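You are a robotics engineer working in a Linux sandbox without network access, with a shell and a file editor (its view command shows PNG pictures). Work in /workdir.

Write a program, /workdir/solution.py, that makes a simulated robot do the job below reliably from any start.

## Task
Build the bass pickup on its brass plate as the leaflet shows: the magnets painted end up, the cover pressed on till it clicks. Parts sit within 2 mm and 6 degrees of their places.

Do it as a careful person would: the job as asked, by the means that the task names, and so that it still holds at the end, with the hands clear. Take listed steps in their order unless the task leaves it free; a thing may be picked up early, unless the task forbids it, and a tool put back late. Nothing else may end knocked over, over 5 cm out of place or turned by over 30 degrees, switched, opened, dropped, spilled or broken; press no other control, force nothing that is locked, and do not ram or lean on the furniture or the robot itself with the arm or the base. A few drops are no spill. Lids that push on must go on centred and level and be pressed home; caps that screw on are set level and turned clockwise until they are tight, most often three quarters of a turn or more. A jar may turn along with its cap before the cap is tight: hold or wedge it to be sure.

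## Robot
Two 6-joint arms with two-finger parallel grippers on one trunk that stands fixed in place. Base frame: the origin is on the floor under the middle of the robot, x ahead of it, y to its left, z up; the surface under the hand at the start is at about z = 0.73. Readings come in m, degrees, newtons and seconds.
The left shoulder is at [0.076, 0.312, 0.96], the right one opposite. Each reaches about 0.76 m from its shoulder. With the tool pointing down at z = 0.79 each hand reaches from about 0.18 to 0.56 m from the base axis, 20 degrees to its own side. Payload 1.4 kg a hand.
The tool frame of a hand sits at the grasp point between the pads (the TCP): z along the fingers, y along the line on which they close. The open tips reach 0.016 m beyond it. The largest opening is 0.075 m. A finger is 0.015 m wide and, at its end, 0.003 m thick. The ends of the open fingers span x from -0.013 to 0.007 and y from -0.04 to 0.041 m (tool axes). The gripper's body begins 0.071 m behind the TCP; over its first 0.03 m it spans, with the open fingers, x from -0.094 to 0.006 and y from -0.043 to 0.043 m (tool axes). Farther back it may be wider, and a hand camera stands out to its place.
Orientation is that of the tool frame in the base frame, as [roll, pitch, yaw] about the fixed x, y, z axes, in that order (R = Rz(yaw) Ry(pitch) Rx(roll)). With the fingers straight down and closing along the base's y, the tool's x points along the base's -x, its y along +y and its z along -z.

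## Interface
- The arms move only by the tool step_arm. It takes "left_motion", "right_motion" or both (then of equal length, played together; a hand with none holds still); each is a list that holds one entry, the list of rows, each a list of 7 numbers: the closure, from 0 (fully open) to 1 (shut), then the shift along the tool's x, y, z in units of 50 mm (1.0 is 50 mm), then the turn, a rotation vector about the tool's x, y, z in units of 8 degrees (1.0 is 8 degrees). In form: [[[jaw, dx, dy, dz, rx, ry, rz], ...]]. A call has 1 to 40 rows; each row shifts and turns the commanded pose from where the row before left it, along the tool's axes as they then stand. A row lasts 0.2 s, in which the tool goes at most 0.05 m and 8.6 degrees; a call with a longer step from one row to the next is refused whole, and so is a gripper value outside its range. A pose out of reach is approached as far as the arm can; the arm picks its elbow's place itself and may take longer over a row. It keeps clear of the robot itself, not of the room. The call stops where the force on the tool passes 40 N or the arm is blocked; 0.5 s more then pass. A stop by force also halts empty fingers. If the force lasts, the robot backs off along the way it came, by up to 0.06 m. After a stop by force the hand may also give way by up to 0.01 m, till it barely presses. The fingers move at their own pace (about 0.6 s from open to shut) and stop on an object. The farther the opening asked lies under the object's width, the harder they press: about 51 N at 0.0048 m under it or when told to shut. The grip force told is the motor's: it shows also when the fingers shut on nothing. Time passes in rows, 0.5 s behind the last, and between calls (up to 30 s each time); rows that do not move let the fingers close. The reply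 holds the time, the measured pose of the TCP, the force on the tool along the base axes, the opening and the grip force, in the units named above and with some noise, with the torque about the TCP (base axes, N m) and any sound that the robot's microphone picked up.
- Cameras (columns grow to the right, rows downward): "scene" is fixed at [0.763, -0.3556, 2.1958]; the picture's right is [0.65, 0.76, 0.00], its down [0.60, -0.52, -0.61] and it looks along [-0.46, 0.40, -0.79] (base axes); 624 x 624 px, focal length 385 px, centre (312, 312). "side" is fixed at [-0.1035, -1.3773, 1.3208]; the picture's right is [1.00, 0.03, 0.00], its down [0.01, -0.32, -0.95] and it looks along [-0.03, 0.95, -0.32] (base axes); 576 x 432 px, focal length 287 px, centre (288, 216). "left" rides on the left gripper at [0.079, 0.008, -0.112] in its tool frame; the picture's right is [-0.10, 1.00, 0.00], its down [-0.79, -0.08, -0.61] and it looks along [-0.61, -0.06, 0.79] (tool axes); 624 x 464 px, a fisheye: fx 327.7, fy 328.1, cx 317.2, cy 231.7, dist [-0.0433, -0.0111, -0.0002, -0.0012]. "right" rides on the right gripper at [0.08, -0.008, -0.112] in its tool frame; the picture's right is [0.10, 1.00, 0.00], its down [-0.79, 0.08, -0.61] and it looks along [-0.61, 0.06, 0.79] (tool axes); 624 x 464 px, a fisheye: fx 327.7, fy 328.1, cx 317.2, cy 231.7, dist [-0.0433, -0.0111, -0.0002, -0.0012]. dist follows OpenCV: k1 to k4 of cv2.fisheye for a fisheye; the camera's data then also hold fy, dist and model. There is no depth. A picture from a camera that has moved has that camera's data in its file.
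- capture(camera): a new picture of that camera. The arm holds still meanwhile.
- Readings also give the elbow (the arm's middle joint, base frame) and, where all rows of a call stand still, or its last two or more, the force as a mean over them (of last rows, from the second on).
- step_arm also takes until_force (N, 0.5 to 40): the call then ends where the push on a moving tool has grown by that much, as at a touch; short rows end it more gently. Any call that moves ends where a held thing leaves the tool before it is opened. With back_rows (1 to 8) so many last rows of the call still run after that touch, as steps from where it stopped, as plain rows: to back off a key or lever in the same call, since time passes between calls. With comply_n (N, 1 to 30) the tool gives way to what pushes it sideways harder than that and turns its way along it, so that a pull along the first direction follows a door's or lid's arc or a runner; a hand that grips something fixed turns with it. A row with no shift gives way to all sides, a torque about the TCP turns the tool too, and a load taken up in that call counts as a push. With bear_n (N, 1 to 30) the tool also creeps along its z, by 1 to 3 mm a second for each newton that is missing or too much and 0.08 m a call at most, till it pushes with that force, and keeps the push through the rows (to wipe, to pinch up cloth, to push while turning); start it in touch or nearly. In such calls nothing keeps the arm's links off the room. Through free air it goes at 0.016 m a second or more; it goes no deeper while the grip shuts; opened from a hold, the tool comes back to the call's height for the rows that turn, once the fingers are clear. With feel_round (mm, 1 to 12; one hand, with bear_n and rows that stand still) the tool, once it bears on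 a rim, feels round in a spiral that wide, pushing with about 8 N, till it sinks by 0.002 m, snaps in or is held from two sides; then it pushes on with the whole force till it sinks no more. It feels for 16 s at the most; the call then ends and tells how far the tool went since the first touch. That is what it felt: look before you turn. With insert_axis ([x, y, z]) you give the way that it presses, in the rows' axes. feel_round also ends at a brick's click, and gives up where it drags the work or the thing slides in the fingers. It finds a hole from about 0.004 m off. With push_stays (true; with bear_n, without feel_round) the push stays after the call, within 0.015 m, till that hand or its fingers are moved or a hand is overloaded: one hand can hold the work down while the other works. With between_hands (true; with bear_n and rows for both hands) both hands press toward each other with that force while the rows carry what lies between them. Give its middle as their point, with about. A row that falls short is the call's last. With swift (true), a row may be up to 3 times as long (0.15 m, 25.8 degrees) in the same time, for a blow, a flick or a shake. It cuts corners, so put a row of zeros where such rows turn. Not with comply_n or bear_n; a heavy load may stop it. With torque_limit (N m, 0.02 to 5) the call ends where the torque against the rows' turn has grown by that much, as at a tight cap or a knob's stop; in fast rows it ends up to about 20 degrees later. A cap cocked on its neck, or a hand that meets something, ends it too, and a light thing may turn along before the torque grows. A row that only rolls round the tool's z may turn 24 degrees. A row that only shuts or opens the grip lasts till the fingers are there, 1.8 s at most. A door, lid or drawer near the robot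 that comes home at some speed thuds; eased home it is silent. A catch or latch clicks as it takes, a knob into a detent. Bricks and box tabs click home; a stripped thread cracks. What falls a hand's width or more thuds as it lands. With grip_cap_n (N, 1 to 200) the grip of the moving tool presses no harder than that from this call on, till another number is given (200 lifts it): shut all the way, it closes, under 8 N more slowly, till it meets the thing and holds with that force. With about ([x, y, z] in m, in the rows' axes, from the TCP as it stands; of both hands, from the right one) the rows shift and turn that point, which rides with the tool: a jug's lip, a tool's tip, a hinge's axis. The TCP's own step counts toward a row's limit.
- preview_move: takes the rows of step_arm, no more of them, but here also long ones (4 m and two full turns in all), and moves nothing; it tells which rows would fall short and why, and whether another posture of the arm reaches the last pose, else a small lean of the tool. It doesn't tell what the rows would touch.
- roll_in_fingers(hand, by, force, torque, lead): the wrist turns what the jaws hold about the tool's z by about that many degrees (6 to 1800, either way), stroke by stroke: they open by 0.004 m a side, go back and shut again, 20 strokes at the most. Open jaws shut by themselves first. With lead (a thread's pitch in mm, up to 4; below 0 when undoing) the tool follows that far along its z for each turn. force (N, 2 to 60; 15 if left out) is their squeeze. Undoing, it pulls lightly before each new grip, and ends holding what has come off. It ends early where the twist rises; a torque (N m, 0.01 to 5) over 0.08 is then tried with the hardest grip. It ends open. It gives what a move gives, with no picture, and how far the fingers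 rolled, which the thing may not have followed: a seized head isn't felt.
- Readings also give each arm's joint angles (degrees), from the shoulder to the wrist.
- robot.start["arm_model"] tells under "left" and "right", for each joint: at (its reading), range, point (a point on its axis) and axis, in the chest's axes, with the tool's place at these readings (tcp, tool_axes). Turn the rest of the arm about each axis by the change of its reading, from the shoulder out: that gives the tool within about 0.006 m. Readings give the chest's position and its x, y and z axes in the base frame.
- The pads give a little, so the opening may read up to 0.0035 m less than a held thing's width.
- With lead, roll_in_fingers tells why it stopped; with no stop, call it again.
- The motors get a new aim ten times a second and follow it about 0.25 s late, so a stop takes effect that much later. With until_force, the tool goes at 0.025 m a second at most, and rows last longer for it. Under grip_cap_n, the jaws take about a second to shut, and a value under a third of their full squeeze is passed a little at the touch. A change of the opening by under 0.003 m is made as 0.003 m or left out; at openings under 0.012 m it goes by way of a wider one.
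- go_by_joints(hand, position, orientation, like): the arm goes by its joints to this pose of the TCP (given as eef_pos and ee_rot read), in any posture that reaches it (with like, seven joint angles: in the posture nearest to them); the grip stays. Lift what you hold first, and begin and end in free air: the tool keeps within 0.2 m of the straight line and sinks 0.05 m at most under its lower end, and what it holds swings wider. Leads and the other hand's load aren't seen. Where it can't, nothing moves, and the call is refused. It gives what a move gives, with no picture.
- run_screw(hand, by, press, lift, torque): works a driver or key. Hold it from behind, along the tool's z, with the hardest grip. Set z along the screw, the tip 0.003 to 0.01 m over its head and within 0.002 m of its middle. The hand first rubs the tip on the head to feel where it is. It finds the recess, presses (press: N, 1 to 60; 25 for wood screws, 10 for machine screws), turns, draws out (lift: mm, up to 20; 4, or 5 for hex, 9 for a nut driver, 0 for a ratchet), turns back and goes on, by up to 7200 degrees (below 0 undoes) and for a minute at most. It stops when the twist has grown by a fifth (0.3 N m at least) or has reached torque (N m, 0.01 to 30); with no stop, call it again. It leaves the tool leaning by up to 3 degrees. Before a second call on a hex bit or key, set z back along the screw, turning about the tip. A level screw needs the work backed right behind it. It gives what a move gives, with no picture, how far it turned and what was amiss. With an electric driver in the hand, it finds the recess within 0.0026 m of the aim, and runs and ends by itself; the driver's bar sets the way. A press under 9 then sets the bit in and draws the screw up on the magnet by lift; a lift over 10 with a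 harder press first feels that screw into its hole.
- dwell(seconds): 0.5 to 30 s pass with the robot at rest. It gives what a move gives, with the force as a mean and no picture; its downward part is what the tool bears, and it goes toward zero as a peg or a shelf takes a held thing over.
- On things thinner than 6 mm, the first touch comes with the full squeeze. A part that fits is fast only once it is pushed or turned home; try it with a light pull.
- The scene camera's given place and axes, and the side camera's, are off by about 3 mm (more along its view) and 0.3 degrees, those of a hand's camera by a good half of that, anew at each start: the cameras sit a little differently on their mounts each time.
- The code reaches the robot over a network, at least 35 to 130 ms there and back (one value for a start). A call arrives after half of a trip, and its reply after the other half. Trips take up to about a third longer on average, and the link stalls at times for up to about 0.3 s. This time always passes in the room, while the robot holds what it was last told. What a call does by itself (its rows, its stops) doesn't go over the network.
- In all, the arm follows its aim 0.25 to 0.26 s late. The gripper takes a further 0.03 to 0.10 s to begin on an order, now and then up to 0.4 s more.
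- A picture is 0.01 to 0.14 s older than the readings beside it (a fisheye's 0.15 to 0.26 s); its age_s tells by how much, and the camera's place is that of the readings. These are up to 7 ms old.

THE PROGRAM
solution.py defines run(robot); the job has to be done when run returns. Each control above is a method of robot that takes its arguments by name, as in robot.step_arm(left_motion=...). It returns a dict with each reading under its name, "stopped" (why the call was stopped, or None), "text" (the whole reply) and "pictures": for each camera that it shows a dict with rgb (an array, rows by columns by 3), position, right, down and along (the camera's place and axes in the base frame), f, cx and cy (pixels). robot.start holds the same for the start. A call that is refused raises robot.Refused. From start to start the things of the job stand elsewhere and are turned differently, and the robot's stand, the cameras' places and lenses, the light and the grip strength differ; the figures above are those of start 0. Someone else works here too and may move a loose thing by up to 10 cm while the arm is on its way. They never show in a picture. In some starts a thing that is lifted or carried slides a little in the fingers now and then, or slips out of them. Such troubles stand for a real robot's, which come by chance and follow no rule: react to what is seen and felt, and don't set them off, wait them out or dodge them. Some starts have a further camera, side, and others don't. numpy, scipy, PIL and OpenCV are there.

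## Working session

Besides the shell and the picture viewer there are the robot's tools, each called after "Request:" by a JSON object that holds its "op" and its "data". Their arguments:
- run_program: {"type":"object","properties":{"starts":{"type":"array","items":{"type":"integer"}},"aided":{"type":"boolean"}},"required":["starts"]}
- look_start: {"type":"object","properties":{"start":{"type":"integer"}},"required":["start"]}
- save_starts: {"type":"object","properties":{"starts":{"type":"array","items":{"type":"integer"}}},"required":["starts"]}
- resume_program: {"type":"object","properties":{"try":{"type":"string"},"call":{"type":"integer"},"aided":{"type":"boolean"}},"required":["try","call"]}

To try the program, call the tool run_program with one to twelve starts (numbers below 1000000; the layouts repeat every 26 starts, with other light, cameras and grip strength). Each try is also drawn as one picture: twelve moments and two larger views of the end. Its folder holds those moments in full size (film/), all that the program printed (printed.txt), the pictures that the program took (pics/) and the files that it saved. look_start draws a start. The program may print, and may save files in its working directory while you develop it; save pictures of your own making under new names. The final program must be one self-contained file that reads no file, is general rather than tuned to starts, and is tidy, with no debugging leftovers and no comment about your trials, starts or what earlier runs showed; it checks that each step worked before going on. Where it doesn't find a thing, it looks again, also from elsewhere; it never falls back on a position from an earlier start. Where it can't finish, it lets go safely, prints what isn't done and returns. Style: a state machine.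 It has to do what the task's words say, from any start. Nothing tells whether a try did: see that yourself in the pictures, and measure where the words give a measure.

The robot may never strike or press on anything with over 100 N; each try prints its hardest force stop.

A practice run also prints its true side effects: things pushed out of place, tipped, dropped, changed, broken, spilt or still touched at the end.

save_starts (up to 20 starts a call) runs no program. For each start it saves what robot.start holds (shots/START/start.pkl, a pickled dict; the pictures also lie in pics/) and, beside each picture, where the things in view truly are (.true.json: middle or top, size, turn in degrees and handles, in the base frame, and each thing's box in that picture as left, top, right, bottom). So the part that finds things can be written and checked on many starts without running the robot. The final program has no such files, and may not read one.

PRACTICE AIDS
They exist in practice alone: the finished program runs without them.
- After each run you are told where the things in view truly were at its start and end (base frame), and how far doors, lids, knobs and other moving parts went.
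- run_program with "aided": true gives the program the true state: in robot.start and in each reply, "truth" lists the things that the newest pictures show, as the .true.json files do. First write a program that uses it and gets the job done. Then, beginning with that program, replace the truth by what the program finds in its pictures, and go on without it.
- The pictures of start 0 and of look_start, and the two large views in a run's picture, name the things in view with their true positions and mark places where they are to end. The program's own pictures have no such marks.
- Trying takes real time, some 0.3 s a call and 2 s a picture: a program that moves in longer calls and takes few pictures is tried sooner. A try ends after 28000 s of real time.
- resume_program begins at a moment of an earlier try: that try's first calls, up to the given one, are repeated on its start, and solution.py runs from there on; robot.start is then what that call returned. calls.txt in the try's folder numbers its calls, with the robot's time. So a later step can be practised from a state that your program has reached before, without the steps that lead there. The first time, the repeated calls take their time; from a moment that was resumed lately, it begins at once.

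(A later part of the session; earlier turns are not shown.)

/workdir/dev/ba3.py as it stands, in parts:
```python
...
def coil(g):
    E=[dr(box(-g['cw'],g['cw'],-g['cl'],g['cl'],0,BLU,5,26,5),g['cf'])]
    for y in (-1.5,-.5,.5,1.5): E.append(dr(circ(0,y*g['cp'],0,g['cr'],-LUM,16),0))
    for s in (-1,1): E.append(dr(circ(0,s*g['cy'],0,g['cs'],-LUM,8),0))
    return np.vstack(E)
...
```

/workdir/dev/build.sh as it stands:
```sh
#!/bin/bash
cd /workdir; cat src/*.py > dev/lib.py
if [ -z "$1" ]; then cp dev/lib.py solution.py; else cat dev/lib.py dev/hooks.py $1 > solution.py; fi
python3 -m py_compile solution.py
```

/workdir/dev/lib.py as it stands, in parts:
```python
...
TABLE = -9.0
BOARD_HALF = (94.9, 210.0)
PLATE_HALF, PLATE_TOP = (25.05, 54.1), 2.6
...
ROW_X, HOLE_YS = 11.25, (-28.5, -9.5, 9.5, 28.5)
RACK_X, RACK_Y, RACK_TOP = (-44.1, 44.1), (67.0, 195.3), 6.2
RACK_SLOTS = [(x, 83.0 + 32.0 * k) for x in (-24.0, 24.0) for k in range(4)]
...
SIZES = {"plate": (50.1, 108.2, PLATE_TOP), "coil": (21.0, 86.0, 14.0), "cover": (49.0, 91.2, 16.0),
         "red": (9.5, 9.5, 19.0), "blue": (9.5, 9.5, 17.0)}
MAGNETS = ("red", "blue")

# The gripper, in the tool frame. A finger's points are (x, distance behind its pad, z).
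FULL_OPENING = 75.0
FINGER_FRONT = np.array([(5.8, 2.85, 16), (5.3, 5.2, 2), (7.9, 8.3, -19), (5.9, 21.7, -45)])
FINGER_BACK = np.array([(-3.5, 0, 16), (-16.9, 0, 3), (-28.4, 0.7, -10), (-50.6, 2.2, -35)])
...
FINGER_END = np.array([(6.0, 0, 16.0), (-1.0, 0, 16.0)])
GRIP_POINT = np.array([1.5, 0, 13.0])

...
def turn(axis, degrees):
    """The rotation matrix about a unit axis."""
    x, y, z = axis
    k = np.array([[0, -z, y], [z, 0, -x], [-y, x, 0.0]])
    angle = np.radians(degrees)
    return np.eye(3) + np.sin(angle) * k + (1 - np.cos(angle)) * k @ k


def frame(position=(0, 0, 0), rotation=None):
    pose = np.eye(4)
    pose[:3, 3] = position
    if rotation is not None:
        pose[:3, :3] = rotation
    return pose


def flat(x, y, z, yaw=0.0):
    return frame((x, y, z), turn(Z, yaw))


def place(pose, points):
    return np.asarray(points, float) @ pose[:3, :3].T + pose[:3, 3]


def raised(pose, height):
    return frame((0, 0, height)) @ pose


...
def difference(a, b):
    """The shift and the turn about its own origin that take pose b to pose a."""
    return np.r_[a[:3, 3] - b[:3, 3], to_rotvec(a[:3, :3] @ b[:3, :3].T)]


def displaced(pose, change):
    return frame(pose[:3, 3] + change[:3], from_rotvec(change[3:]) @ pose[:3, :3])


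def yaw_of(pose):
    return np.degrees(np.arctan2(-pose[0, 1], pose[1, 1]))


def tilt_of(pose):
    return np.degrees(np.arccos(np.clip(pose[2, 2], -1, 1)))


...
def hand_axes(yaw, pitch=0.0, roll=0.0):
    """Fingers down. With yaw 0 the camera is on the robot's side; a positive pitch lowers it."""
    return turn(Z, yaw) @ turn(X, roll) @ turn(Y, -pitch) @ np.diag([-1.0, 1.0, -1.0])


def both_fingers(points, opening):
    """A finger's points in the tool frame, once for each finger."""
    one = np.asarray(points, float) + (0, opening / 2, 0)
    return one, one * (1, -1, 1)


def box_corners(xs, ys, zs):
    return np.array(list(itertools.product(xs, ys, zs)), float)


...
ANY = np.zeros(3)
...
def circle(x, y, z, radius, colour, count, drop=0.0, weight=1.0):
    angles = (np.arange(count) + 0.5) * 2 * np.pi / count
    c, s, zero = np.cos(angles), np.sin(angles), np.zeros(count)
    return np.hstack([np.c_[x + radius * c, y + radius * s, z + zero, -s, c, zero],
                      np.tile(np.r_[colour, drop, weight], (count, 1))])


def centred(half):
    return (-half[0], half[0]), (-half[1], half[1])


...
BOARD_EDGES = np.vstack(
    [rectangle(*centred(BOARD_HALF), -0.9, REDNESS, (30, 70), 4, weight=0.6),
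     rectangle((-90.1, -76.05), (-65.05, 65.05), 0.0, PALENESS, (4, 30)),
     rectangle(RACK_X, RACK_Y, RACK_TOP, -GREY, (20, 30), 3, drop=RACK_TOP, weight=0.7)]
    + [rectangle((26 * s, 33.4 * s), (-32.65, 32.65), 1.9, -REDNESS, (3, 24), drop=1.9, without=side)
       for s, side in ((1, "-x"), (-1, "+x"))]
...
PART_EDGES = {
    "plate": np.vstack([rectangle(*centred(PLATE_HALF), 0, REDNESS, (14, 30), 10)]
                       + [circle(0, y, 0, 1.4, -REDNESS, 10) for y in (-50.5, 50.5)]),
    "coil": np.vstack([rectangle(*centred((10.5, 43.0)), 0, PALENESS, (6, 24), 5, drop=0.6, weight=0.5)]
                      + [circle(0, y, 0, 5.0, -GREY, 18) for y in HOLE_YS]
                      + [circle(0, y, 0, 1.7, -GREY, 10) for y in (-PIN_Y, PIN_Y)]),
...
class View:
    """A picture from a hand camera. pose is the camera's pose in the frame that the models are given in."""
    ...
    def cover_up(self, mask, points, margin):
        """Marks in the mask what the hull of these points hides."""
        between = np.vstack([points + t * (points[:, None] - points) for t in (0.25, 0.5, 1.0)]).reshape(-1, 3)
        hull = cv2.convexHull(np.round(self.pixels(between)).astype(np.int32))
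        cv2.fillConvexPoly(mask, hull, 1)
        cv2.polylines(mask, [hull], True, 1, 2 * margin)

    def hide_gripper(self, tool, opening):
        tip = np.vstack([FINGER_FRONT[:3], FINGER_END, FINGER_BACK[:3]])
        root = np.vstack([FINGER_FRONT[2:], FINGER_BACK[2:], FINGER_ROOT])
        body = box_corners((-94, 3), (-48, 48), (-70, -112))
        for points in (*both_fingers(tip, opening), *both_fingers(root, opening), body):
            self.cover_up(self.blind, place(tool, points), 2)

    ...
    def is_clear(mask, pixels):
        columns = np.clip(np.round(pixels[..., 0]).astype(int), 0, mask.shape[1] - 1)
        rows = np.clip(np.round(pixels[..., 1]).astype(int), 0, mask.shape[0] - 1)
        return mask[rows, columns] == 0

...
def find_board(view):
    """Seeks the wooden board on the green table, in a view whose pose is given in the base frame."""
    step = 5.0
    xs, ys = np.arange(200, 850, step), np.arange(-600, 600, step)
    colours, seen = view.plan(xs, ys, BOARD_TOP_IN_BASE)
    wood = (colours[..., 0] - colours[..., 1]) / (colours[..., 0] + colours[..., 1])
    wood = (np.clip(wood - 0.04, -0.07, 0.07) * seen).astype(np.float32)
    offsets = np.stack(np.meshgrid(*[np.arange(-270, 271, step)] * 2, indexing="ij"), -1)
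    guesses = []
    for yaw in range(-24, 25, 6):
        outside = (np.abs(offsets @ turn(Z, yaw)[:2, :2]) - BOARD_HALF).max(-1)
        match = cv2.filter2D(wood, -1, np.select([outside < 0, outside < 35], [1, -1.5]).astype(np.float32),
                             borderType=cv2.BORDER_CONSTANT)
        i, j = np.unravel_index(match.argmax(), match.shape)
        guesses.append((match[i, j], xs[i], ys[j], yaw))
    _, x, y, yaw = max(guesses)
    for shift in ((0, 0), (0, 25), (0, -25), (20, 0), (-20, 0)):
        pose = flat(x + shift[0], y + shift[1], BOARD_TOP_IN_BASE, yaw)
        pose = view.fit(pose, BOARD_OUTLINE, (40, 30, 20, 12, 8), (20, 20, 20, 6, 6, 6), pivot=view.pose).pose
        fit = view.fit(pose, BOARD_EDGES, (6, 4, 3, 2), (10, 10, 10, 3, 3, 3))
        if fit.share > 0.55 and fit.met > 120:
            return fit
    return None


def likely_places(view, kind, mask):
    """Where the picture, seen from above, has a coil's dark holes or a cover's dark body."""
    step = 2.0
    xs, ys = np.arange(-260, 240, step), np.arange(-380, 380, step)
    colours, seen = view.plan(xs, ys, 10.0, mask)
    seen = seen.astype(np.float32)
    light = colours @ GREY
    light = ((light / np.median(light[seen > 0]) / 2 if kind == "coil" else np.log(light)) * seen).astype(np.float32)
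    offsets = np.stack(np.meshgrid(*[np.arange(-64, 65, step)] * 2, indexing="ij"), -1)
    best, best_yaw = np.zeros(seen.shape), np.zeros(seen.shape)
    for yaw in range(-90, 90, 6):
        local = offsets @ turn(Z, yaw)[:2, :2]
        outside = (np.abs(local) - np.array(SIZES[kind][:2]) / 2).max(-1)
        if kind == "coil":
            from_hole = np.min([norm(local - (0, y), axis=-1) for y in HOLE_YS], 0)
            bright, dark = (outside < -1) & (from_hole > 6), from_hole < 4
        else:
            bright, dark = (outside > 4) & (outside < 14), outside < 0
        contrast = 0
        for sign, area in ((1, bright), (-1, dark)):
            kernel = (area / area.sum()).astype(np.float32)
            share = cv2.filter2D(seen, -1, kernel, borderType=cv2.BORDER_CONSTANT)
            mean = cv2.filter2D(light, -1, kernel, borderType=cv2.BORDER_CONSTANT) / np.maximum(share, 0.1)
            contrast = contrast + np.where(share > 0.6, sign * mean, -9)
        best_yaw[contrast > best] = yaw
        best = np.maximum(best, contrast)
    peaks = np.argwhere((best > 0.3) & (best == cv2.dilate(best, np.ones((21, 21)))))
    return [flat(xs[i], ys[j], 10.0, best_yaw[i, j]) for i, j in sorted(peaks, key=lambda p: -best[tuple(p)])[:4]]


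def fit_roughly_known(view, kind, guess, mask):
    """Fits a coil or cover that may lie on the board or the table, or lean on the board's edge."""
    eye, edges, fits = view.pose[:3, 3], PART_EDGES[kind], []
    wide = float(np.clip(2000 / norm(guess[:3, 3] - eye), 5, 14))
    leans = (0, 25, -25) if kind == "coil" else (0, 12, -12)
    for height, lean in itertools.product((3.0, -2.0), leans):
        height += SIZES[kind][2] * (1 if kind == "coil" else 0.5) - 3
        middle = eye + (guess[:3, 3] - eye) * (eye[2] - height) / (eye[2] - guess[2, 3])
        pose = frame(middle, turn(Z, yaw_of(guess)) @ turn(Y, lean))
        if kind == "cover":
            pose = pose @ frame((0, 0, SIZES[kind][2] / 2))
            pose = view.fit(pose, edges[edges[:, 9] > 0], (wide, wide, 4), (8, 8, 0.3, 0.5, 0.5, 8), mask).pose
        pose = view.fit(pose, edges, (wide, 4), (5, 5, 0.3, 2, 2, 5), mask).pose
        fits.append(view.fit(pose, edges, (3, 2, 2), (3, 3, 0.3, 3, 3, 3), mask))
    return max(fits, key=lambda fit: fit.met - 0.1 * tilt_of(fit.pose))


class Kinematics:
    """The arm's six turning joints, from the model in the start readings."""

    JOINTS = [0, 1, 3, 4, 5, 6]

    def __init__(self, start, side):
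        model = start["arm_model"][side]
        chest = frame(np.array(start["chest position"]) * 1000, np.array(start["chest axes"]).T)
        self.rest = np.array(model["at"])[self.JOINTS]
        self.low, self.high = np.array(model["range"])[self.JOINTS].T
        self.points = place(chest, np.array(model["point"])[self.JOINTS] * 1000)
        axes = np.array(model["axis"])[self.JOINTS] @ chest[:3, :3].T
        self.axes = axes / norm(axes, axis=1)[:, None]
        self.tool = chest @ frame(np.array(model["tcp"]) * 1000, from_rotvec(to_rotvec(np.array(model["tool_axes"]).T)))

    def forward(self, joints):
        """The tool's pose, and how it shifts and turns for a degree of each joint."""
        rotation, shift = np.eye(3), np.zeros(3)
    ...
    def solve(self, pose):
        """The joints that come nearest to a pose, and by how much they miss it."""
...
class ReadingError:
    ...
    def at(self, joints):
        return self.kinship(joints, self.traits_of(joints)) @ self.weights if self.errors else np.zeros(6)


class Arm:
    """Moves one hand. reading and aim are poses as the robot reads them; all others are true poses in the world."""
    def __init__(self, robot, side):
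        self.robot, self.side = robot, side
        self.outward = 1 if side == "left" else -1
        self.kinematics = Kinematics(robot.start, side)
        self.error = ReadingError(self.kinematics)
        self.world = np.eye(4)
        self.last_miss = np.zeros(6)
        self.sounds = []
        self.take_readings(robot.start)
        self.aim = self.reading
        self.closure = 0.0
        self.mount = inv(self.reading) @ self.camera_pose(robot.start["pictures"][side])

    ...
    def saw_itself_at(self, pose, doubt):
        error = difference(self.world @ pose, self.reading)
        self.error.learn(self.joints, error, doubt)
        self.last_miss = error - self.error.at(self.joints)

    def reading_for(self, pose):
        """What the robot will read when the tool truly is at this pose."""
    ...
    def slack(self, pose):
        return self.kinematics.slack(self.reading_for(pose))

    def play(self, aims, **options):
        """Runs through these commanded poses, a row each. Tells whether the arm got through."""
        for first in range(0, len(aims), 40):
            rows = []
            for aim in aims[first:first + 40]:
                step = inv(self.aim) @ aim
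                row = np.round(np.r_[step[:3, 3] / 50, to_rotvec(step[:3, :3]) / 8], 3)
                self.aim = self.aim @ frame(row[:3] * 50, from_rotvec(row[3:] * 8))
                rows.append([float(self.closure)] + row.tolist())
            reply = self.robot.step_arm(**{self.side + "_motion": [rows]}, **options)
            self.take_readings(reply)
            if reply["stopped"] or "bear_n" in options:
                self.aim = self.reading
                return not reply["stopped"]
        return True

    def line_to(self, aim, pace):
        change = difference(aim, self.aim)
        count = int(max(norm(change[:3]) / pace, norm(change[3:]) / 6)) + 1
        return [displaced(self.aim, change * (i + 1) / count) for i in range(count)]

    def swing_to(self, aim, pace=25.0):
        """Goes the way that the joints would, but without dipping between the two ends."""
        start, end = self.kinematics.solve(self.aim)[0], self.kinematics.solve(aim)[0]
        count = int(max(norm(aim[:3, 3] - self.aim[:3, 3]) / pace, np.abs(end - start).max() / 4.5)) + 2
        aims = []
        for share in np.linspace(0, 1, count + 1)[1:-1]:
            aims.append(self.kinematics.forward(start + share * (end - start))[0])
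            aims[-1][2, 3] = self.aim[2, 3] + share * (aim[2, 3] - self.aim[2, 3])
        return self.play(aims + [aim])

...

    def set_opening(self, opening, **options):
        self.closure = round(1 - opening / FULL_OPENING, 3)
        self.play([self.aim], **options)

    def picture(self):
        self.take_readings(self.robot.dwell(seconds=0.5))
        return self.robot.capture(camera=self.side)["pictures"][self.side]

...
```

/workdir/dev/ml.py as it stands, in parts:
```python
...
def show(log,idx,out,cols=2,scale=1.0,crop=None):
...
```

View /tmp/p.png

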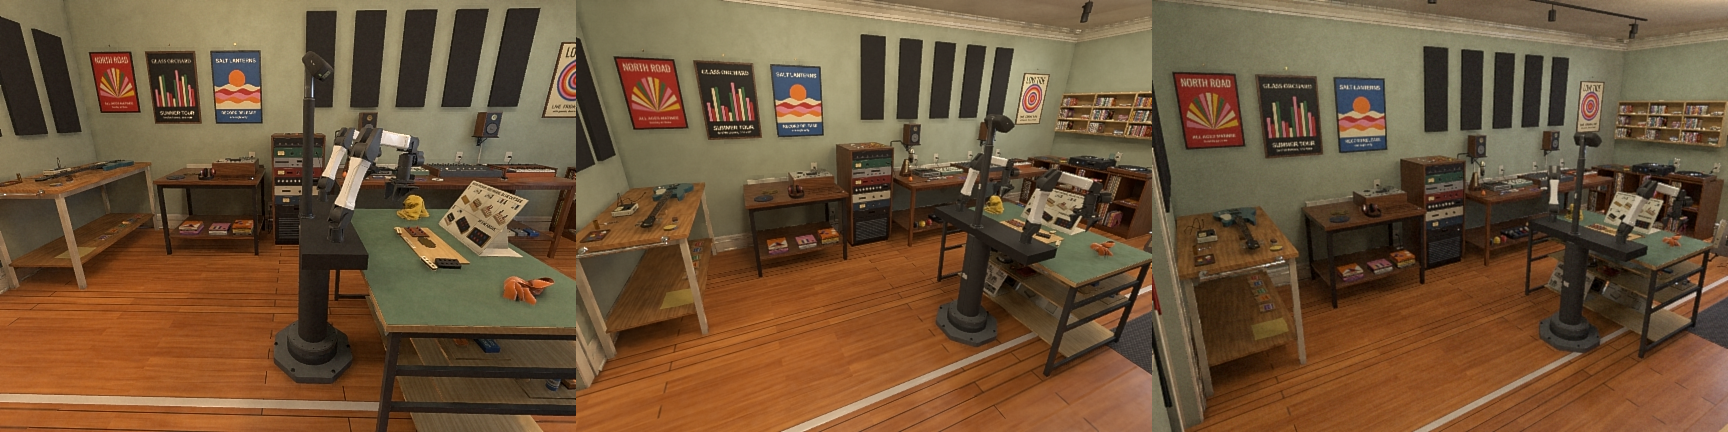

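```bash
cd /workdir && mv src/c_arm.py src/d_arm.py && mv src/b_vision2.py src/c_search.py && python3 - <<'E'
s=open('src/c_search.py').read()
s=s.replace('fit.share > 0.55 and fit.met > 120','fit.share > 0.75 and fit.met > 200').replace('best > 0.3)','best > 0.15)')
i=s.index('def fit_roughly_known')
s=s[:i]+'''def fit_roughly_known(view, kind, guess, mask):
    """Fits a coil or cover that may lie on the board or the table, or lean on the board's edge."""
    eye, edges, half = view.pose[:3, 3], PART_EDGES[kind], SIZES[kind][2] / 2
    seen_at = half if kind == "cover" else 2 * half
    height = seen_at + TABLE * np.clip((np.abs(guess[:2, 3]) - BOARD_HALF).max() / 25, 0, 1)
    point = eye + (guess[:3, 3] - eye) * (eye[2] - height) / (eye[2] - guess[2, 3])
    wide = float(np.clip(2000 / norm(point - eye), 5, 14))
    fits = []
    for lean in (0, 25, -25) if kind == "coil" else (0, 12, -12):
        pose = frame(point, turn(Z, yaw_of(guess)) @ turn(Y, lean)) @ frame((0, 0, 2 * half - seen_at))
        if kind == "cover":
            pose = view.fit(pose, edges[edges[:, 9] > 0], (wide, wide, 4), (8, 8, 0.3, 0.5, 0.5, 8), mask).pose
        pose = view.fit(pose, edges, (wide, 4), (5, 5, 0.04 * wide, 2, 2, 5), mask).pose
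        fits.append(view.fit(pose, edges, (3, 2, 2), (3, 3, 0.04 * wide, 3, 3, 3), mask))
    return max(fits, key=lambda fit: fit.met - 0.1 * tilt_of(fit.pose))


def painted(colours):
    """Which of these colours are those of the magnets' paints."""
    red, green, blue = np.moveaxis(colours, -1, 0)
    return {"red": (red > 1.9 * green) & (green - blue < 0.2 * (red - green)) & (red > 60),
            "blue": (blue > 1.2 * red) & (blue > 1.1 * green) & (blue > 45)}


def leaflet_foot(view, mask):
    """The x of the leaflet's lower edge, or None where it doesn't show."""
    xs = np.arange(BOARD_HALF[0] + 15, 330, 2.0)
    colours, seen = view.plan(xs, np.arange(-160, 160, 4.0), TABLE, mask)
    paper = cv2.erode((seen & (colours[..., 0] > colours[..., 1])).astype(np.uint8), np.ones((9, 9)))
    feet = xs[paper.argmax(0)[paper.any(0)]] - 8
    return np.percentile(feet, 15) if len(feet) > 12 else None


'''
open('src/c_search.py','w').write(s)

s=open('src/a_geometry.py').read()
s=s.replace('"red": (9.5, 9.5, 19.0), "blue": (9.5, 9.5, 17.0)}','"red": (9.5, 9.5, 19.5), "blue": (9.5, 9.5, 17.5)}')
s=s.replace('MAGNETS = ("red", "blue")\n','MAGNETS = ("red", "blue")\nLEAFLET_LEAN = 18.0\n')
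s=s.replace('GRIP_POINT = np','''HAND_CORNERS = np.array([(x, y * side, z) for side in (1, -1) for x, y, z in (
    (-94, 43, -71), (6, 43, -71), (-94, 48, -112), (62, 30, -96), (102, 30, -122), (-90, 45, -210), (0, 45, -210))])
GRIP_POINT = np''')
open('src/a_geometry.py','w').write(s)

s=open('src/d_arm.py').read()
s=s.replace('''        self.sounds = []
''','''        self.load, self.load_in_hand = None, None
''')
i=s.index('    def swing_to'); j=s.index('    def set_opening')
s=s[:i]+'''    def swing_to(self, aim, leaflet=np.inf):
        """Goes the way that the joints would, without dipping between the two ends or nearing the leaflet."""
        points = np.vstack([HAND_CORNERS, *both_fingers(FINGER_END, self.opening)])
        if self.load:
            points = np.vstack([points, place(self.load_in_hand, self.load.outline)])
        start, end = self.kinematics.solve(self.aim)[0], self.kinematics.solve(aim)[0]
        count = int(max(norm(aim[:3, 3] - self.aim[:3, 3]) / 25, np.abs(end - start).max() / 4.5)) + 2
        shares = np.linspace(0, 1, count + 1)
        poses, lows, gaps = [], [], []
        for joints in start + np.outer(shares, end - start):
            poses.append(self.kinematics.forward(joints)[0])
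            true = place(inv(self.world) @ displaced(poses[-1], self.error.at(joints)), points)
            lows.append(true[:, 2].min())
            gaps.append(min(gap_to_leaflet(true, leaflet).min(), 30))
        lifts = lows[0] + shares * (lows[-1] - lows[0]) - lows
        retreats = np.maximum(gaps[0] + shares * (gaps[-1] - gaps[0]) - gaps, 0)
        aims = [self.aim]
        for pose, lift, retreat in zip(poses[1:-1], lifts[1:-1], retreats[1:-1]):
            aims += rows_between(aims[-1], frame((-retreat, 0, lift)) @ pose, 40)
        return self.play(aims[1:] + rows_between(aims[-1], aim, 40))

    def go(self, pose, pace=8.0, **options):
        """Moves straight by as much as the pose is away. Friction may leave the tool short of it."""
        aim = displaced(self.aim, difference(self.reading_for(pose), self.reading))
        return self.play(rows_between(self.aim, aim, pace), **options)

    def settle(self, pose, across=0.5, height=0.7, angle=0.4, point=GRIP_POINT, tries=14):
        """Nudges the sticky joints until this point of the tool is where the pose has it."""
        pivot = frame(point)
        target = self.reading_for(pose) @ pivot
        for _ in range(tries):
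            miss = difference(target, self.reading @ pivot)
            if norm(miss[:2]) < across and abs(miss[2]) < height and norm(miss[3:]) < angle:
                return True
            aim = displaced(self.aim @ pivot, 0.6 * miss) @ inv(pivot)
            if norm(aim[:3, 3] - self.reading[:3, 3]) > 25 or not self.play(rows_between(self.aim, aim, 8)):
                break
        return False

'''+s[j:]
i=s.index('    def line_to'); j=s.index('    def swing_to')
s=s[:i]+s[j:]
s=s.replace('class Kinematics:','''def rows_between(start, end, pace):
    change = difference(end, start)
    count = int(max(norm(change[:3]) / pace, norm(change[3:]) / 7.5)) + 1
    return [displaced(start, change * (i + 1) / count) for i in range(count)]


def gap_to_leaflet(points, foot):
    return foot + (points[:, 2] - TABLE) * np.tan(np.radians(LEAFLET_LEAN)) - points[:, 0]


class Kinematics:''')
s=s.replace('''        return self.kinematics.slack(self.reading_for(pose))''','''        true = self.world @ pose
        return self.kinematics.slack(displaced(true, -self.error.at(self.kinematics.solve(true)[0])))''')
s=s.replace('''            if reply["stopped"] or "bear_n" in options:''','''            if reply["stopped"] or "bear_n" in options or "short" in self.text:''')
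open('src/d_arm.py','w').write(s+"\n")
E
cat > src/e_bench.py <<'E'
class Part:
    """A coil, magnet, cover or the plate. seat is the place in the pickup that it has taken."""

    def __init__(self, kind, pose):
        self.kind, self.pose = kind, pose
        self.size = np.array(SIZES[kind])
        self.seat = None
        self.seen_from = np.inf
        heights = (0, -self.size[2])
        if kind in MAGNETS:
            self.outline = np.vstack([circle(0, 0, z, self.size[0] / 2, ANY, 8)[:, :3] for z in heights])
        else:
            self.outline = box_corners(*centred(self.size[:2] / 2), heights)

    @property
    def middle(self):
        return place(self.pose, (0, 0, -self.size[2] / 2))

    def gap_to(self, points):
        local = place(inv(self.pose), points) + (0, 0, self.size[2] / 2)
        if self.kind in MAGNETS:
            local = np.c_[norm(local[:, :2], axis=1), np.zeros(len(local)), local[:, 2]]
        return gap_to_box(local, self.size / 2)


def gap_to_box(points, half):
    beyond = np.abs(points) - half
    return norm(np.maximum(beyond, 0), axis=1) + np.minimum(beyond.max(1), 0)


class Seat:
    """A place in the pickup, given on the plate."""

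    def __init__(self, kind, x, y):
        self.kind = kind
        self.on_plate = frame((x, y, SIZES[kind][2]))


SEATS = ([Seat("coil", x, 0) for x in (ROW_X, -ROW_X)]
         + [Seat(colour, x, y * side) for colour, y in (("red", HOLE_YS[2]), ("blue", HOLE_YS[3]))
            for x in (ROW_X, -ROW_X) for side in (-1, 1)]
         + [Seat("cover", 0, 0)])
WANTED = {kind: sum(seat.kind == kind for seat in SEATS) for kind in ("coil", "cover", *MAGNETS)}
FIXTURES = [((0, 0, TABLE - 50), (2000, 2000, 50)), ((0, 0, TABLE / 2), (*BOARD_HALF, -TABLE / 2)),
            ((0, np.mean(RACK_Y), 0), (RACK_X[1], np.ptp(RACK_Y) / 2, RACK_TOP)), ((0, 0, 0), (33.4, 62.5, 1.9))]


class Bench:
    """What is known of the things on the bench, kept up to date from the hand cameras."""

    def __init__(self):
        self.plate = Part("plate", frame((0, 0, PLATE_TOP)))
        self.parts = []
        self.leaflet = np.inf

    def count(self, kind):
        return sum(part.kind == kind for part in self.parts)

    def taker_of(self, seat):
        return next((part for part in self.parts if part.seat is seat), None)

    def pose_of(self, seat):
        """Where a part belongs; a magnet goes by the coil that takes it."""
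        pose = self.plate.pose @ seat.on_plate
        if seat.kind in MAGNETS:
            holes = np.vstack([place(part.pose, [(0, y, 0) for y in HOLE_YS])
                               for part in self.parts if part.kind == "coil"])
            pose[:2, 3] = holes[norm(holes - pose[:3, 3], axis=1).argmin(), :2]
        return pose

    def gap_to(self, points, but=None):
        """How near these points come to anything."""
        gaps = [gap_to_leaflet(points, self.leaflet).min() - 10]
        gaps += [gap_to_box(points - middle, half).min() for middle, half in FIXTURES]
        gaps += [part.gap_to(points).min() for part in (self.plate, *self.parts) if part is not but]
        return min(gaps)

    def mask(self, view, target=None):
        """Hides the gripper and the parts; with a target, only the parts that may be in front of it."""
        mask, eye = view.blind.copy(), view.pose[:3, 3]
        for part in self.parts:
            if target is None or part is not target and (
                    norm(part.middle - eye) < norm(target.middle - eye) or part.pose[2, 3] > target.pose[2, 3] + 1):
                view.cover_up(mask, place(part.pose, part.outline), 2)
        return mask

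    def look(self, arm):
        """Takes a picture and brings the hand's pose and the parts' poses up to date."""
        view = View(arm.picture(), arm.pose @ arm.mount)
        view.hide_gripper(arm.pose, arm.opening)
        view.located = self.locate(arm, view)
        for part in sorted(self.parts, key=lambda part: part is not arm.load):
            if part is arm.load:
                self.follow_load(arm, view)
            elif view.located:
                self.follow(view, part)
        if view.located:
            self.follow(view, self.plate)
        return view

    def locate(self, arm, view):
        """Finds from the board's edges where the camera is."""
        guess, best = view.pose, None
        for reaches, doubt in (((6, 4, 2), 1), ((14, 10, 6, 4, 2), 2), ((30, 20, 14, 10, 6, 4, 2), 3), ((2, 2), 0.5)):
            if best and best.share > 0.85 and doubt > 1:
                continue
            view.pose = guess if doubt >= 1 else best.pose
            tool = view.pose @ inv(arm.mount)
            if arm.load:
                arm.load.pose = tool @ arm.load_in_hand
            fit = view.fit(np.eye(4), BOARD_EDGES, reaches, doubt * np.array([2, 2, 2, 1, 1, 1]), self.mask(view), tool)
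            fit.pose = inv(fit.pose) @ view.pose
            if best is None or fit.share > best.share + 0.03 or doubt < 1:
                best = fit
        located = best.share > 0.7 and best.met >= 25
        view.pose = best.pose if located else guess
        if located:
            arm.saw_itself_at(view.pose @ inv(arm.mount), 0.4 + 60 / best.met)
        return located

    def follow(self, view, part):
        """Refits a part that lies in view, and forgets one that is no longer there."""
        edges, mask = PART_EDGES[part.kind], self.mask(view, part)
        distance = norm(part.middle - view.pose[:3, 3])
        if view.is_clear(mask, view.pixels(place(part.pose, edges[:, :3]))).mean() < 0.3:
            return
        if part.kind in MAGNETS:
            if self.paint_at(view, part.pose, mask) not in (part.kind, "hidden"):
                self.parts.remove(part)
            return
        level = part is self.plate or part.seat is not None
        spread = np.array((1, 1, 0.05, 0.05, 0.05, 1) if level else (3, 3, 2, 3, 3, 3))
        if distance > 230:
            spread = spread * (1, 1, 0.1, 0.3, 0.3, 1)
        fit = view.fit(part.pose, edges, (4, 3, 2), spread, mask)
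        if fit.share < 0.85 and not level:
            fit = max(fit, view.fit(part.pose, edges, (14, 10, 6, 4, 3, 2), spread, mask),
                      fit_roughly_known(view, part.kind, part.pose, mask), key=lambda fit: fit.met)
        if fit.share > 0.7:
            if distance < max(230, part.seen_from) or norm(fit.pose[:3, 3] - part.pose[:3, 3]) > 6:
                part.pose, part.seen_from = fit.pose, distance
        elif not level and fit.shown > 0.7 * len(edges) and distance < 230:
            self.parts.remove(part)

    def follow_load(self, arm, view):
        """Refits the part in the hand, where it may have slid."""
        part, edges = arm.load, PART_EDGES[arm.load.kind]
        spread = (0.5, 0.2, 1, 0.1, 0.1, 0.1) if part.kind in MAGNETS else (0.3, 3, 1, 3, 1, 0.7)
        guess = arm.pose @ arm.load_in_hand
        fit = view.fit(guess, edges, (4, 3, 2), spread)
        if fit.share < 0.85:
            fit = max(fit, view.fit(guess, edges, (20, 14, 10, 6, 4, 3, 2), 2 * np.array(spread)), key=lambda fit: fit.met)
        view.load_seen = fit.share > 0.7
        part.pose = fit.pose if view.load_seen else guess
        arm.load_in_hand = inv(arm.pose) @ part.pose

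    @staticmethod
    def paint_at(view, pose, mask):
        """The paint on a magnet's top face at this pose: "red", "blue", None or "hidden"."""
        pixels = view.pixels(place(pose, np.vstack([circle(0, 0, -1, radius, ANY, 8)[:, :3] for radius in (1.5, 3)])))
        if view.is_clear(mask, pixels).mean() < 0.9:
            return "hidden"
        return next((colour for colour, has in painted(view.colours(pixels[None])).items() if has.mean() > 0.5), None)

    def search(self, view):
        """Adds the parts that are missing from the list and show in this view."""
        for kind in ("cover", "coil"):
            if self.count(kind) == WANTED[kind]:
                continue
            mask = self.mask(view)
            view.cover_up(mask, box_corners(RACK_X, RACK_Y, (0, RACK_TOP)), 1)
            for guess in likely_places(view, kind, mask):
                fit = fit_roughly_known(view, kind, guess, mask)
                sure = fit.share > {"cover": 0.72, "coil": 0.85}[kind] and fit.shown > 0.8 * len(PART_EDGES[kind])
                apart = all(part.gap_to(fit.pose[None, :3, 3])[0] > 3 for part in self.parts)
                if sure and apart and self.count(kind) < WANTED[kind]:
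                    self.parts.append(Part(kind, fit.pose))
        for (x, y), colour in itertools.product(RACK_SLOTS, MAGNETS):
            pose = frame((x, y, SIZES[colour][2]))
            if self.count(colour) < WANTED[colour] and self.paint_at(view, pose, self.mask(view)) == colour:
                self.parts.append(Part(colour, pose))

    def missing(self):
        return [kind for kind, number in WANTED.items() if self.count(kind) < number]


E
cat > src/f_plan.py <<'E'
def finger_points():
    """Points all over a finger, close together near its end."""
    points = []
    for z in (16, 13, 10, 6, 2, -3, -10, -19, -27, -35):
        front, thickness = (np.interp(-z, -FINGER_FRONT[:, 2], FINGER_FRONT[:, i]) for i in (0, 1))
        back = np.interp(-z, -FINGER_BACK[:, 2], FINGER_BACK[:, 0])
        points += itertools.product(np.linspace(back, front, int(min((front - back) / 4, 7)) + 2), (0, thickness), [z])
    return np.array(points)


FINGER_POINTS = finger_points()
FINGER_TIP = np.vstack([FINGER_END, FINGER_BACK[:1]])


def hand_points(tool, opening):
    return place(tool, np.vstack([*both_fingers(FINGER_POINTS, opening), HAND_CORNERS]))


def grip_at(yaw, pitch, depth, offset=0.0):
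    """The tool's pose on a part's top face, with the fingers' lowest points this far below it."""
    axes = hand_axes(yaw, pitch)
    position = -axes @ (1.0 + 0.05 * pitch, 0, 16)
    position[2] = -depth - (FINGER_TIP @ axes.T)[:, 2].min()
    return frame(position + (0, offset, 0), axes)


class Move:
    """How a part gets from where it lies to its goal.

    The hand takes it at pick, and holds it at hold (both in the part's frame), opened to
    these widths before and after. goal is a seat or a pose, and spin turns the part there.
    """

    def __init__(self, arm, part, pick, opening, hold, goal, spin, release):
        self.arm, self.part, self.pick, self.opening = arm, part, pick, opening
        self.hold, self.goal, self.spin, self.release = hold, goal, spin, release


class Planner:
    """Chooses hands and postures that are in reach, clear of other things and give the camera a good view."""

    def __init__(self, arms, bench):
        self.arms, self.bench = arms, bench

    @staticmethod
    def strain(arm, tool):
        slack = arm.slack(tool)
        return np.inf if slack < 1.5 else 60 / slack

    def room(self, tool, part, widths):
        """The widest of these openings with which the hand stays clear, and a cost for being near things."""
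        for extra in widths:
            gap = self.bench.gap_to(hand_points(tool, part.size[0] + extra), but=part)
            if gap > 1.0:
                return part.size[0] + extra, 8 / gap + 30 / extra
        return None, np.inf

    def viewpoint(self, point, arms=None):
        """A hand and a pose from which its camera looks down on a point."""
        options = []
        for arm, pitch, yaw in itertools.product(arms or self.arms, (-20, 0, 20), range(-120, 121, 40)):
            axes = hand_axes(yaw, pitch)
            tool = frame(point - axes @ (0, 0, 100), axes)
            if self.bench.gap_to(hand_points(tool, FULL_OPENING)) > 30:
                options.append((pitch + self.strain(arm, tool), len(options), arm, tool))
        best = min(options, default=(np.inf,))
        return best[2:] if best[0] < np.inf else (None, None)

    def picks(self, arm, part, pitch, depth, offset):
        """The best way to take a part with this grip: cost, pick, opening and hold."""
        if part.kind in MAGNETS:
            turns, rolls = range(-180, 180, 20), (0,)
        else:
            turns, rolls = (-90, 90), (0, -6, 6, -12, 12, -18, 18)
        best = (np.inf,)
        for roll, yaw in itertools.product(rolls, turns):
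            if abs(roll) < best[0]:
                hold = grip_at(yaw, pitch, depth, offset * np.sign(yaw))
                pick = frame((0, 0, -depth / 2), turn(Y, roll)) @ frame((0, 0, depth / 2)) @ hold
                cost = abs(roll) + self.strain(arm, part.pose @ pick)
                if cost < best[0]:
                    opening, crowding = self.room(part.pose @ pick, part, (14, 9, 6, 4))
                    best = min(best, (cost + crowding, pick, opening, hold), key=lambda option: option[0])
        return best

    def places(self, arm, part, hold, goal):
        """The best way to bring a part that is held so to its goal: cost, spin and release."""
        pose = self.bench.pose_of(goal) if isinstance(goal, Seat) else goal
        best = (np.inf,)
        for spin in range(-180, 180, 20 if part.kind in MAGNETS else 180):
            tool = pose @ flat(0, 0, 0, spin) @ hold
            cost = self.strain(arm, tool)
            if cost < best[0]:
                release, crowding = self.room(raised(tool, self.drop(part, goal)), part, (6, 4))
                best = min(best, (cost + crowding, spin, release), key=lambda option: option[0])
        return best

    def drop(self, part, goal):
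        """How far above its goal a part has to be let go, because the fingers would land on a coil."""
        if not isinstance(goal, Seat) or part.kind == "cover":
            return 0.0
        if part.kind == "coil":
            return self.depth(part, goal) + 1.2 if any(other.seat for other in self.bench.parts) else 0.0
        return self.depth(part, goal) + 1.5 + SIZES["coil"][2] - part.size[2]

    def depth(self, part, goal):
        if part.kind == "coil" and isinstance(goal, Seat) and any(other.seat for other in self.bench.parts):
            return 3.2
        return 9.0

    def plan(self, part, goal, arms=None, pitches=(-24, -16, -8, 0, 10, 20, 28, 36, 42)):
        """The best move of a part to its goal, or None."""
        offsets = (0,) if part.kind in MAGNETS else (0, -8, 8, -16, 16)
        grips = sorted(((pitch + 24) * 0.6 + abs(offset), pitch, offset) for pitch in pitches for offset in offsets)
        least, best = np.inf, None
        for (awkwardness, pitch, offset), arm in itertools.product(grips, arms or self.arms):
            if awkwardness + 10 > least:
                break
            depth = self.depth(part, goal)
            cost, *_ = self.places(arm, part, grip_at(90, pitch, depth, offset), goal)
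            if awkwardness + cost + 5 > least or cost == np.inf:
                continue
            picking = self.picks(arm, part, pitch, depth, offset)
            if awkwardness + cost + picking[0] < least:
                placing = self.places(arm, part, picking[3], goal)
                if placing[0] < np.inf:
                    least = awkwardness + cost + picking[0]
                    best = Move(arm, part, *picking[1:], goal, *placing[1:])
        return best


E
dev/build.sh && cat > dev/sim.py <<'E'
import sys,pickle,json,time; sys.path.insert(0,'/workdir/dev')
from lib import *
np.set_printoptions(precision=1,suppress=True,linewidth=200)
class R: pass
def setup(s):
    r=R(); r.start=pickle.load(open(f'/workdir/shots/{s}/start.pkl','rb'))
    T={}
    import glob
    for f in glob.glob(f'/workdir/shots/{s}/pics/*.true.json'):
        for t in json.load(open(f))['things']: T[(t['name'],tuple(t['centre']))]=t
    T=list(T.values())
    C={(550,-50):(0,20),(500,0):(1,18,25),(500,-50):(2,8,19),(500,-100):(3,9,10,13,21),(500,50):(4,12,23,24),(500,100):(5,),(550,50):(6,14),(550,100):(7,),(550,0):(11,15,16,17,22)}
    c=[k for k,v in C.items() if s%26 in v][0]
    arms=[Arm(r,x) for x in ('right','left')]
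    for a in arms: a.world=frame((*c,739))
    b=Bench(); b.leaflet=165
    for t in T:
        for kind in ('coil','cover'):
            if kind in t['name']:
                m=np.array(t['centre'])*1000-(*c,739); yaw=t['yaw']+90
                o=np.abs(m[:2])-BOARD_HALF; k=o.argmax(); n=np.zeros(3); n[k]=np.sign(m[k])
                Rm=turn(np.cross(Z,n),t['tilt'])@turn(Z,yaw)
                b.parts.append(Part(kind,frame(m,Rm)@frame((0,0,SIZES[kind][2]/2))))
    for (x,y),col in zip(RACK_SLOTS,'blue red red blue red blue blue red'.split()): b.parts.append(Part(col,frame((x,y,SIZES[col][2]))))
    return arms,b,c
def desc(m,b):
    if m is None: return 'NONE'
    z=m.hold[:3,2]; x=m.hold[:3,0]
    pitch=np.degrees(np.arcsin(-x[2]))
    g=b.pose_of(m.goal) if isinstance(m.goal,Seat) else m.goal
    return f"{m.arm.side[0]}p{pitch:.0f}"+(f"r{norm(difference(m.pick,m.hold)[3:]):.0f}" if norm(m.pick-m.hold)>1e-6 else '')+f"s{m.arm.slack(m.part.pose@m.pick):.0f}/{m.arm.slack(g@flat(0,0,0,m.spin)@m.hold):.0f}"
if __name__=='__main__':
  for s in map(int,sys.argv[1:]):
    arms,b,c=setup(s); P=Planner(arms,b); out=[]; t0=time.time()
    for seat in SEATS:
        ps=[p for p in b.parts if p.kind==seat.kind and not p.seat]
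        if not ps: out.append('-'); b.parts.append(Part(seat.kind,b.pose_of(seat))); b.parts[-1].seat=seat; continue
        m=P.plan(ps[0],seat); out.append(desc(m,b))
        ps[0].pose=b.pose_of(seat); ps[0].seat=seat
    print(s,c,*out,f'{time.time()-t0:.0f}s',flush=True)
E
(python3 dev/sim.py $(seq 0 12) > /tmp/a.txt & python3 dev/sim.py $(seq 13 25) > /tmp/b.txt; wait; cat /tmp/a.txt /tmp/b.txt)
```

```text
0 (550, -50) rp36s27/12 rp-24s31/11 rp-24s5/13 lp36s39/19 lp28s17/10 lp28s27/14 rp-24s8/4 lp28s35/11 lp36s29/18 lp-24s9/2 rp28s38/11 28s
1 (500, 0) rp36s16/22 rp10s33/7 lp-24s29/14 lp-24s31/16 lp-24s19/13 lp-24s21/15 lp-24s24/3 lp-24s31/19 lp-24s20/7 lp-24s23/18 rp-24s24/3 15s
2 (500, -50) rp-24s10/10 rp-24s30/9 rp-24s9/22 rp-24s7/20 rp-24s9/21 lp-24s21/10 rp-24s10/22 lp-24s31/13 rp-24s5/24 lp-24s20/12 rp-24s40/9 10s
3 (500, -100) rp-24r18s3/18 rp-24s27/16 rp-24s15/23 rp-24s8/16 rp-24s15/28 lp28s32/17 rp-24s22/24 rp-24s10/17 rp-24s11/29 rp-24s6/19 rp-24s12/16 17s
4 (500, 50) lp-24s28/10 rp28s50/15 lp-24s23/20 lp-24s27/22 lp-24s21/22 lp-24s23/22 lp-24s31/17 lp-24s30/22 lp-24s25/21 lp-24s24/24 lp20s12/21 13s
5 (500, 100) lp20s19/23 lp-24s6/16 lp-24s29/23 lp-24s32/23 lp-24s26/26 lp-24s29/28 lp-24s31/17 lp-24s35/24 lp-24s22/19 lp-24s25/29 lp-24s17/16 9s
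6 (550, 50) lp36s13/12 lp-24r12s3/11 lp-24s20/8 lp-8s22/5 lp-24s10/15 lp-24s20/13 lp28s36/18 lp-24s23/4 lp-24s14/10 lp-24s19/15 lp28s16/11 20s
7 (550, 100) NONE lp-24r6s8/17 lp-24s19/11 lp-24s25/7 lp-24s17/15 lp-24s17/16 lp-24s26/13 lp-24s28/10 lp-24s20/15 lp-24s19/16 lp28s17/16 15s
8 (500, -50) rp-24s8/10 rp-24s22/9 rp-24s9/22 rp-24s7/20 rp-24s9/22 lp-24s21/10 rp-24s10/22 lp-24s31/13 rp-24s5/24 lp-24s20/12 rp-24s39/9 11s
9 (500, -100) rp-24s11/16 rp-24s29/16 rp-24s15/23 rp-24s8/16 rp-24s15/28 lp28s32/17 rp-24s22/24 rp-24s10/17 rp-24s11/29 rp-24s6/19 rp-24s38/16 11s
10 (500, -100) rp10s14/19 rp-8s19/13 rp-24s15/23 rp-24s8/16 rp-24s15/28 lp28s32/17 rp-24s22/24 rp-24s10/17 rp-24s11/29 rp-24s6/19 rp-24s38/16 14s
11 (550, 0) lp-24s38/6 rp-24s3/5 lp28s34/13 lp28s36/17 lp-24s11/5 lp-24s16/8 lp28s32/9 lp28s38/19 lp28s26/16 lp-24s12/11 rp-24s29/5 27s
12 (500, 50) lp-24s9/10 lp-24r6s9/9 lp-24s23/20 lp-24s27/22 lp-24s21/22 lp-24s23/22 lp-24s31/17 lp-24s30/22 lp-24s25/21 lp-24s24/24 lp20s12/21 13s
13 (500, -100) rp-24s14/16 rp-24s40/16 rp-24s15/23 rp-24s8/16 rp-24s15/28 lp28s32/17 rp-24s22/24 rp-24s10/17 rp-24s11/29 rp-24s6/19 rp-16s12/14 12s
14 (550, 50) rp42s15/3 lp-24s6/11 lp-24s20/8 lp-8s22/5 lp-24s10/15 lp-24s19/13 lp28s36/18 lp-24s23/4 lp-24s14/9 lp-24s19/15 rp42s43/6 20s
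15 (550, 0) lp42s50/10 rp-24s16/5 lp28s34/13 lp28s36/17 lp-24s11/5 lp-24s16/8 lp28s32/9 lp28s38/19 lp28s26/16 lp-24s12/11 rp-16r6s9/4 26s
16 (550, 0) lp-24r18s9/8 rp28s28/7 lp28s34/13 lp28s36/17 lp-24s11/5 lp-24s16/8 lp28s32/9 lp28s38/19 lp28s26/16 lp-24s12/11 rp-24s30/5 24s
17 (550, 0) lp42r18s7/11 rp-24s9/5 lp28s34/13 lp28s36/17 lp-24s11/5 lp-24s16/8 lp28s32/9 lp28s38/19 lp28s26/16 lp-24s12/11 rp36s38/10 29s
18 (500, 0) rp42r12s7/24 rp-24s15/3 lp-24s29/14 lp-24s31/16 lp-24s19/13 lp-24s21/15 lp-24s24/3 lp-24s31/19 lp-24s20/7 lp-24s23/18 rp-24s39/3 17s
19 (500, -50) rp-24r6s6/10 rp-24s5/9 rp-24s9/21 rp-24s7/20 rp-24s8/22 lp-24s21/10 rp-24s10/22 lp-24s31/13 rp-24s5/24 lp-24s20/12 rp-24s42/9 12s
20 (550, -50) rp36s31/12 rp20s31/9 rp-24s5/13 lp36s39/19 lp28s17/10 lp28s27/14 rp-24s8/4 lp28s35/11 lp36s29/18 lp-24s9/2 rp-24s30/11 29s
21 (500, -100) rp-24s14/16 rp-24s29/16 rp-24s15/23 rp-24s8/16 rp-24s15/28 lp28s32/17 rp-24s22/24 rp-24s10/17 rp-24s11/29 rp-24s6/19 rp-24s29/16 14s
22 (550, 0) rp42s15/10 rp-24s14/5 lp28s34/13 lp28s36/17 lp-24s11/5 lp-24s16/8 lp28s32/9 lp28s38/19 lp28s26/17 lp-24s12/11 rp-24s30/5 28s
23 (500, 50) rp28s30/8 rp28s47/15 lp-24s23/20 lp-24s27/22 lp-24s21/22 lp-24s23/21 lp-24s31/17 lp-24s30/22 lp-24s25/21 lp-24s24/24 lp20s9/21 21s
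24 (500, 50) lp28s14/22 rp28s34/15 lp-24s23/20 lp-24s27/22 lp-24s21/22 lp-24s23/22 lp-24s31/17 lp-24s30/22 lp-24s25/21 lp-24s24/24 lp20s9/21 21s
25 (500, 0) lp42s17/25 rp-24s15/3 lp-24s29/14 lp-24s31/16 lp-24s19/13 lp-24s21/15 lp-24s24/3 lp-24s31/19 lp-24s20/7 lp-24s23/18 rp-24s34/3 17s
```

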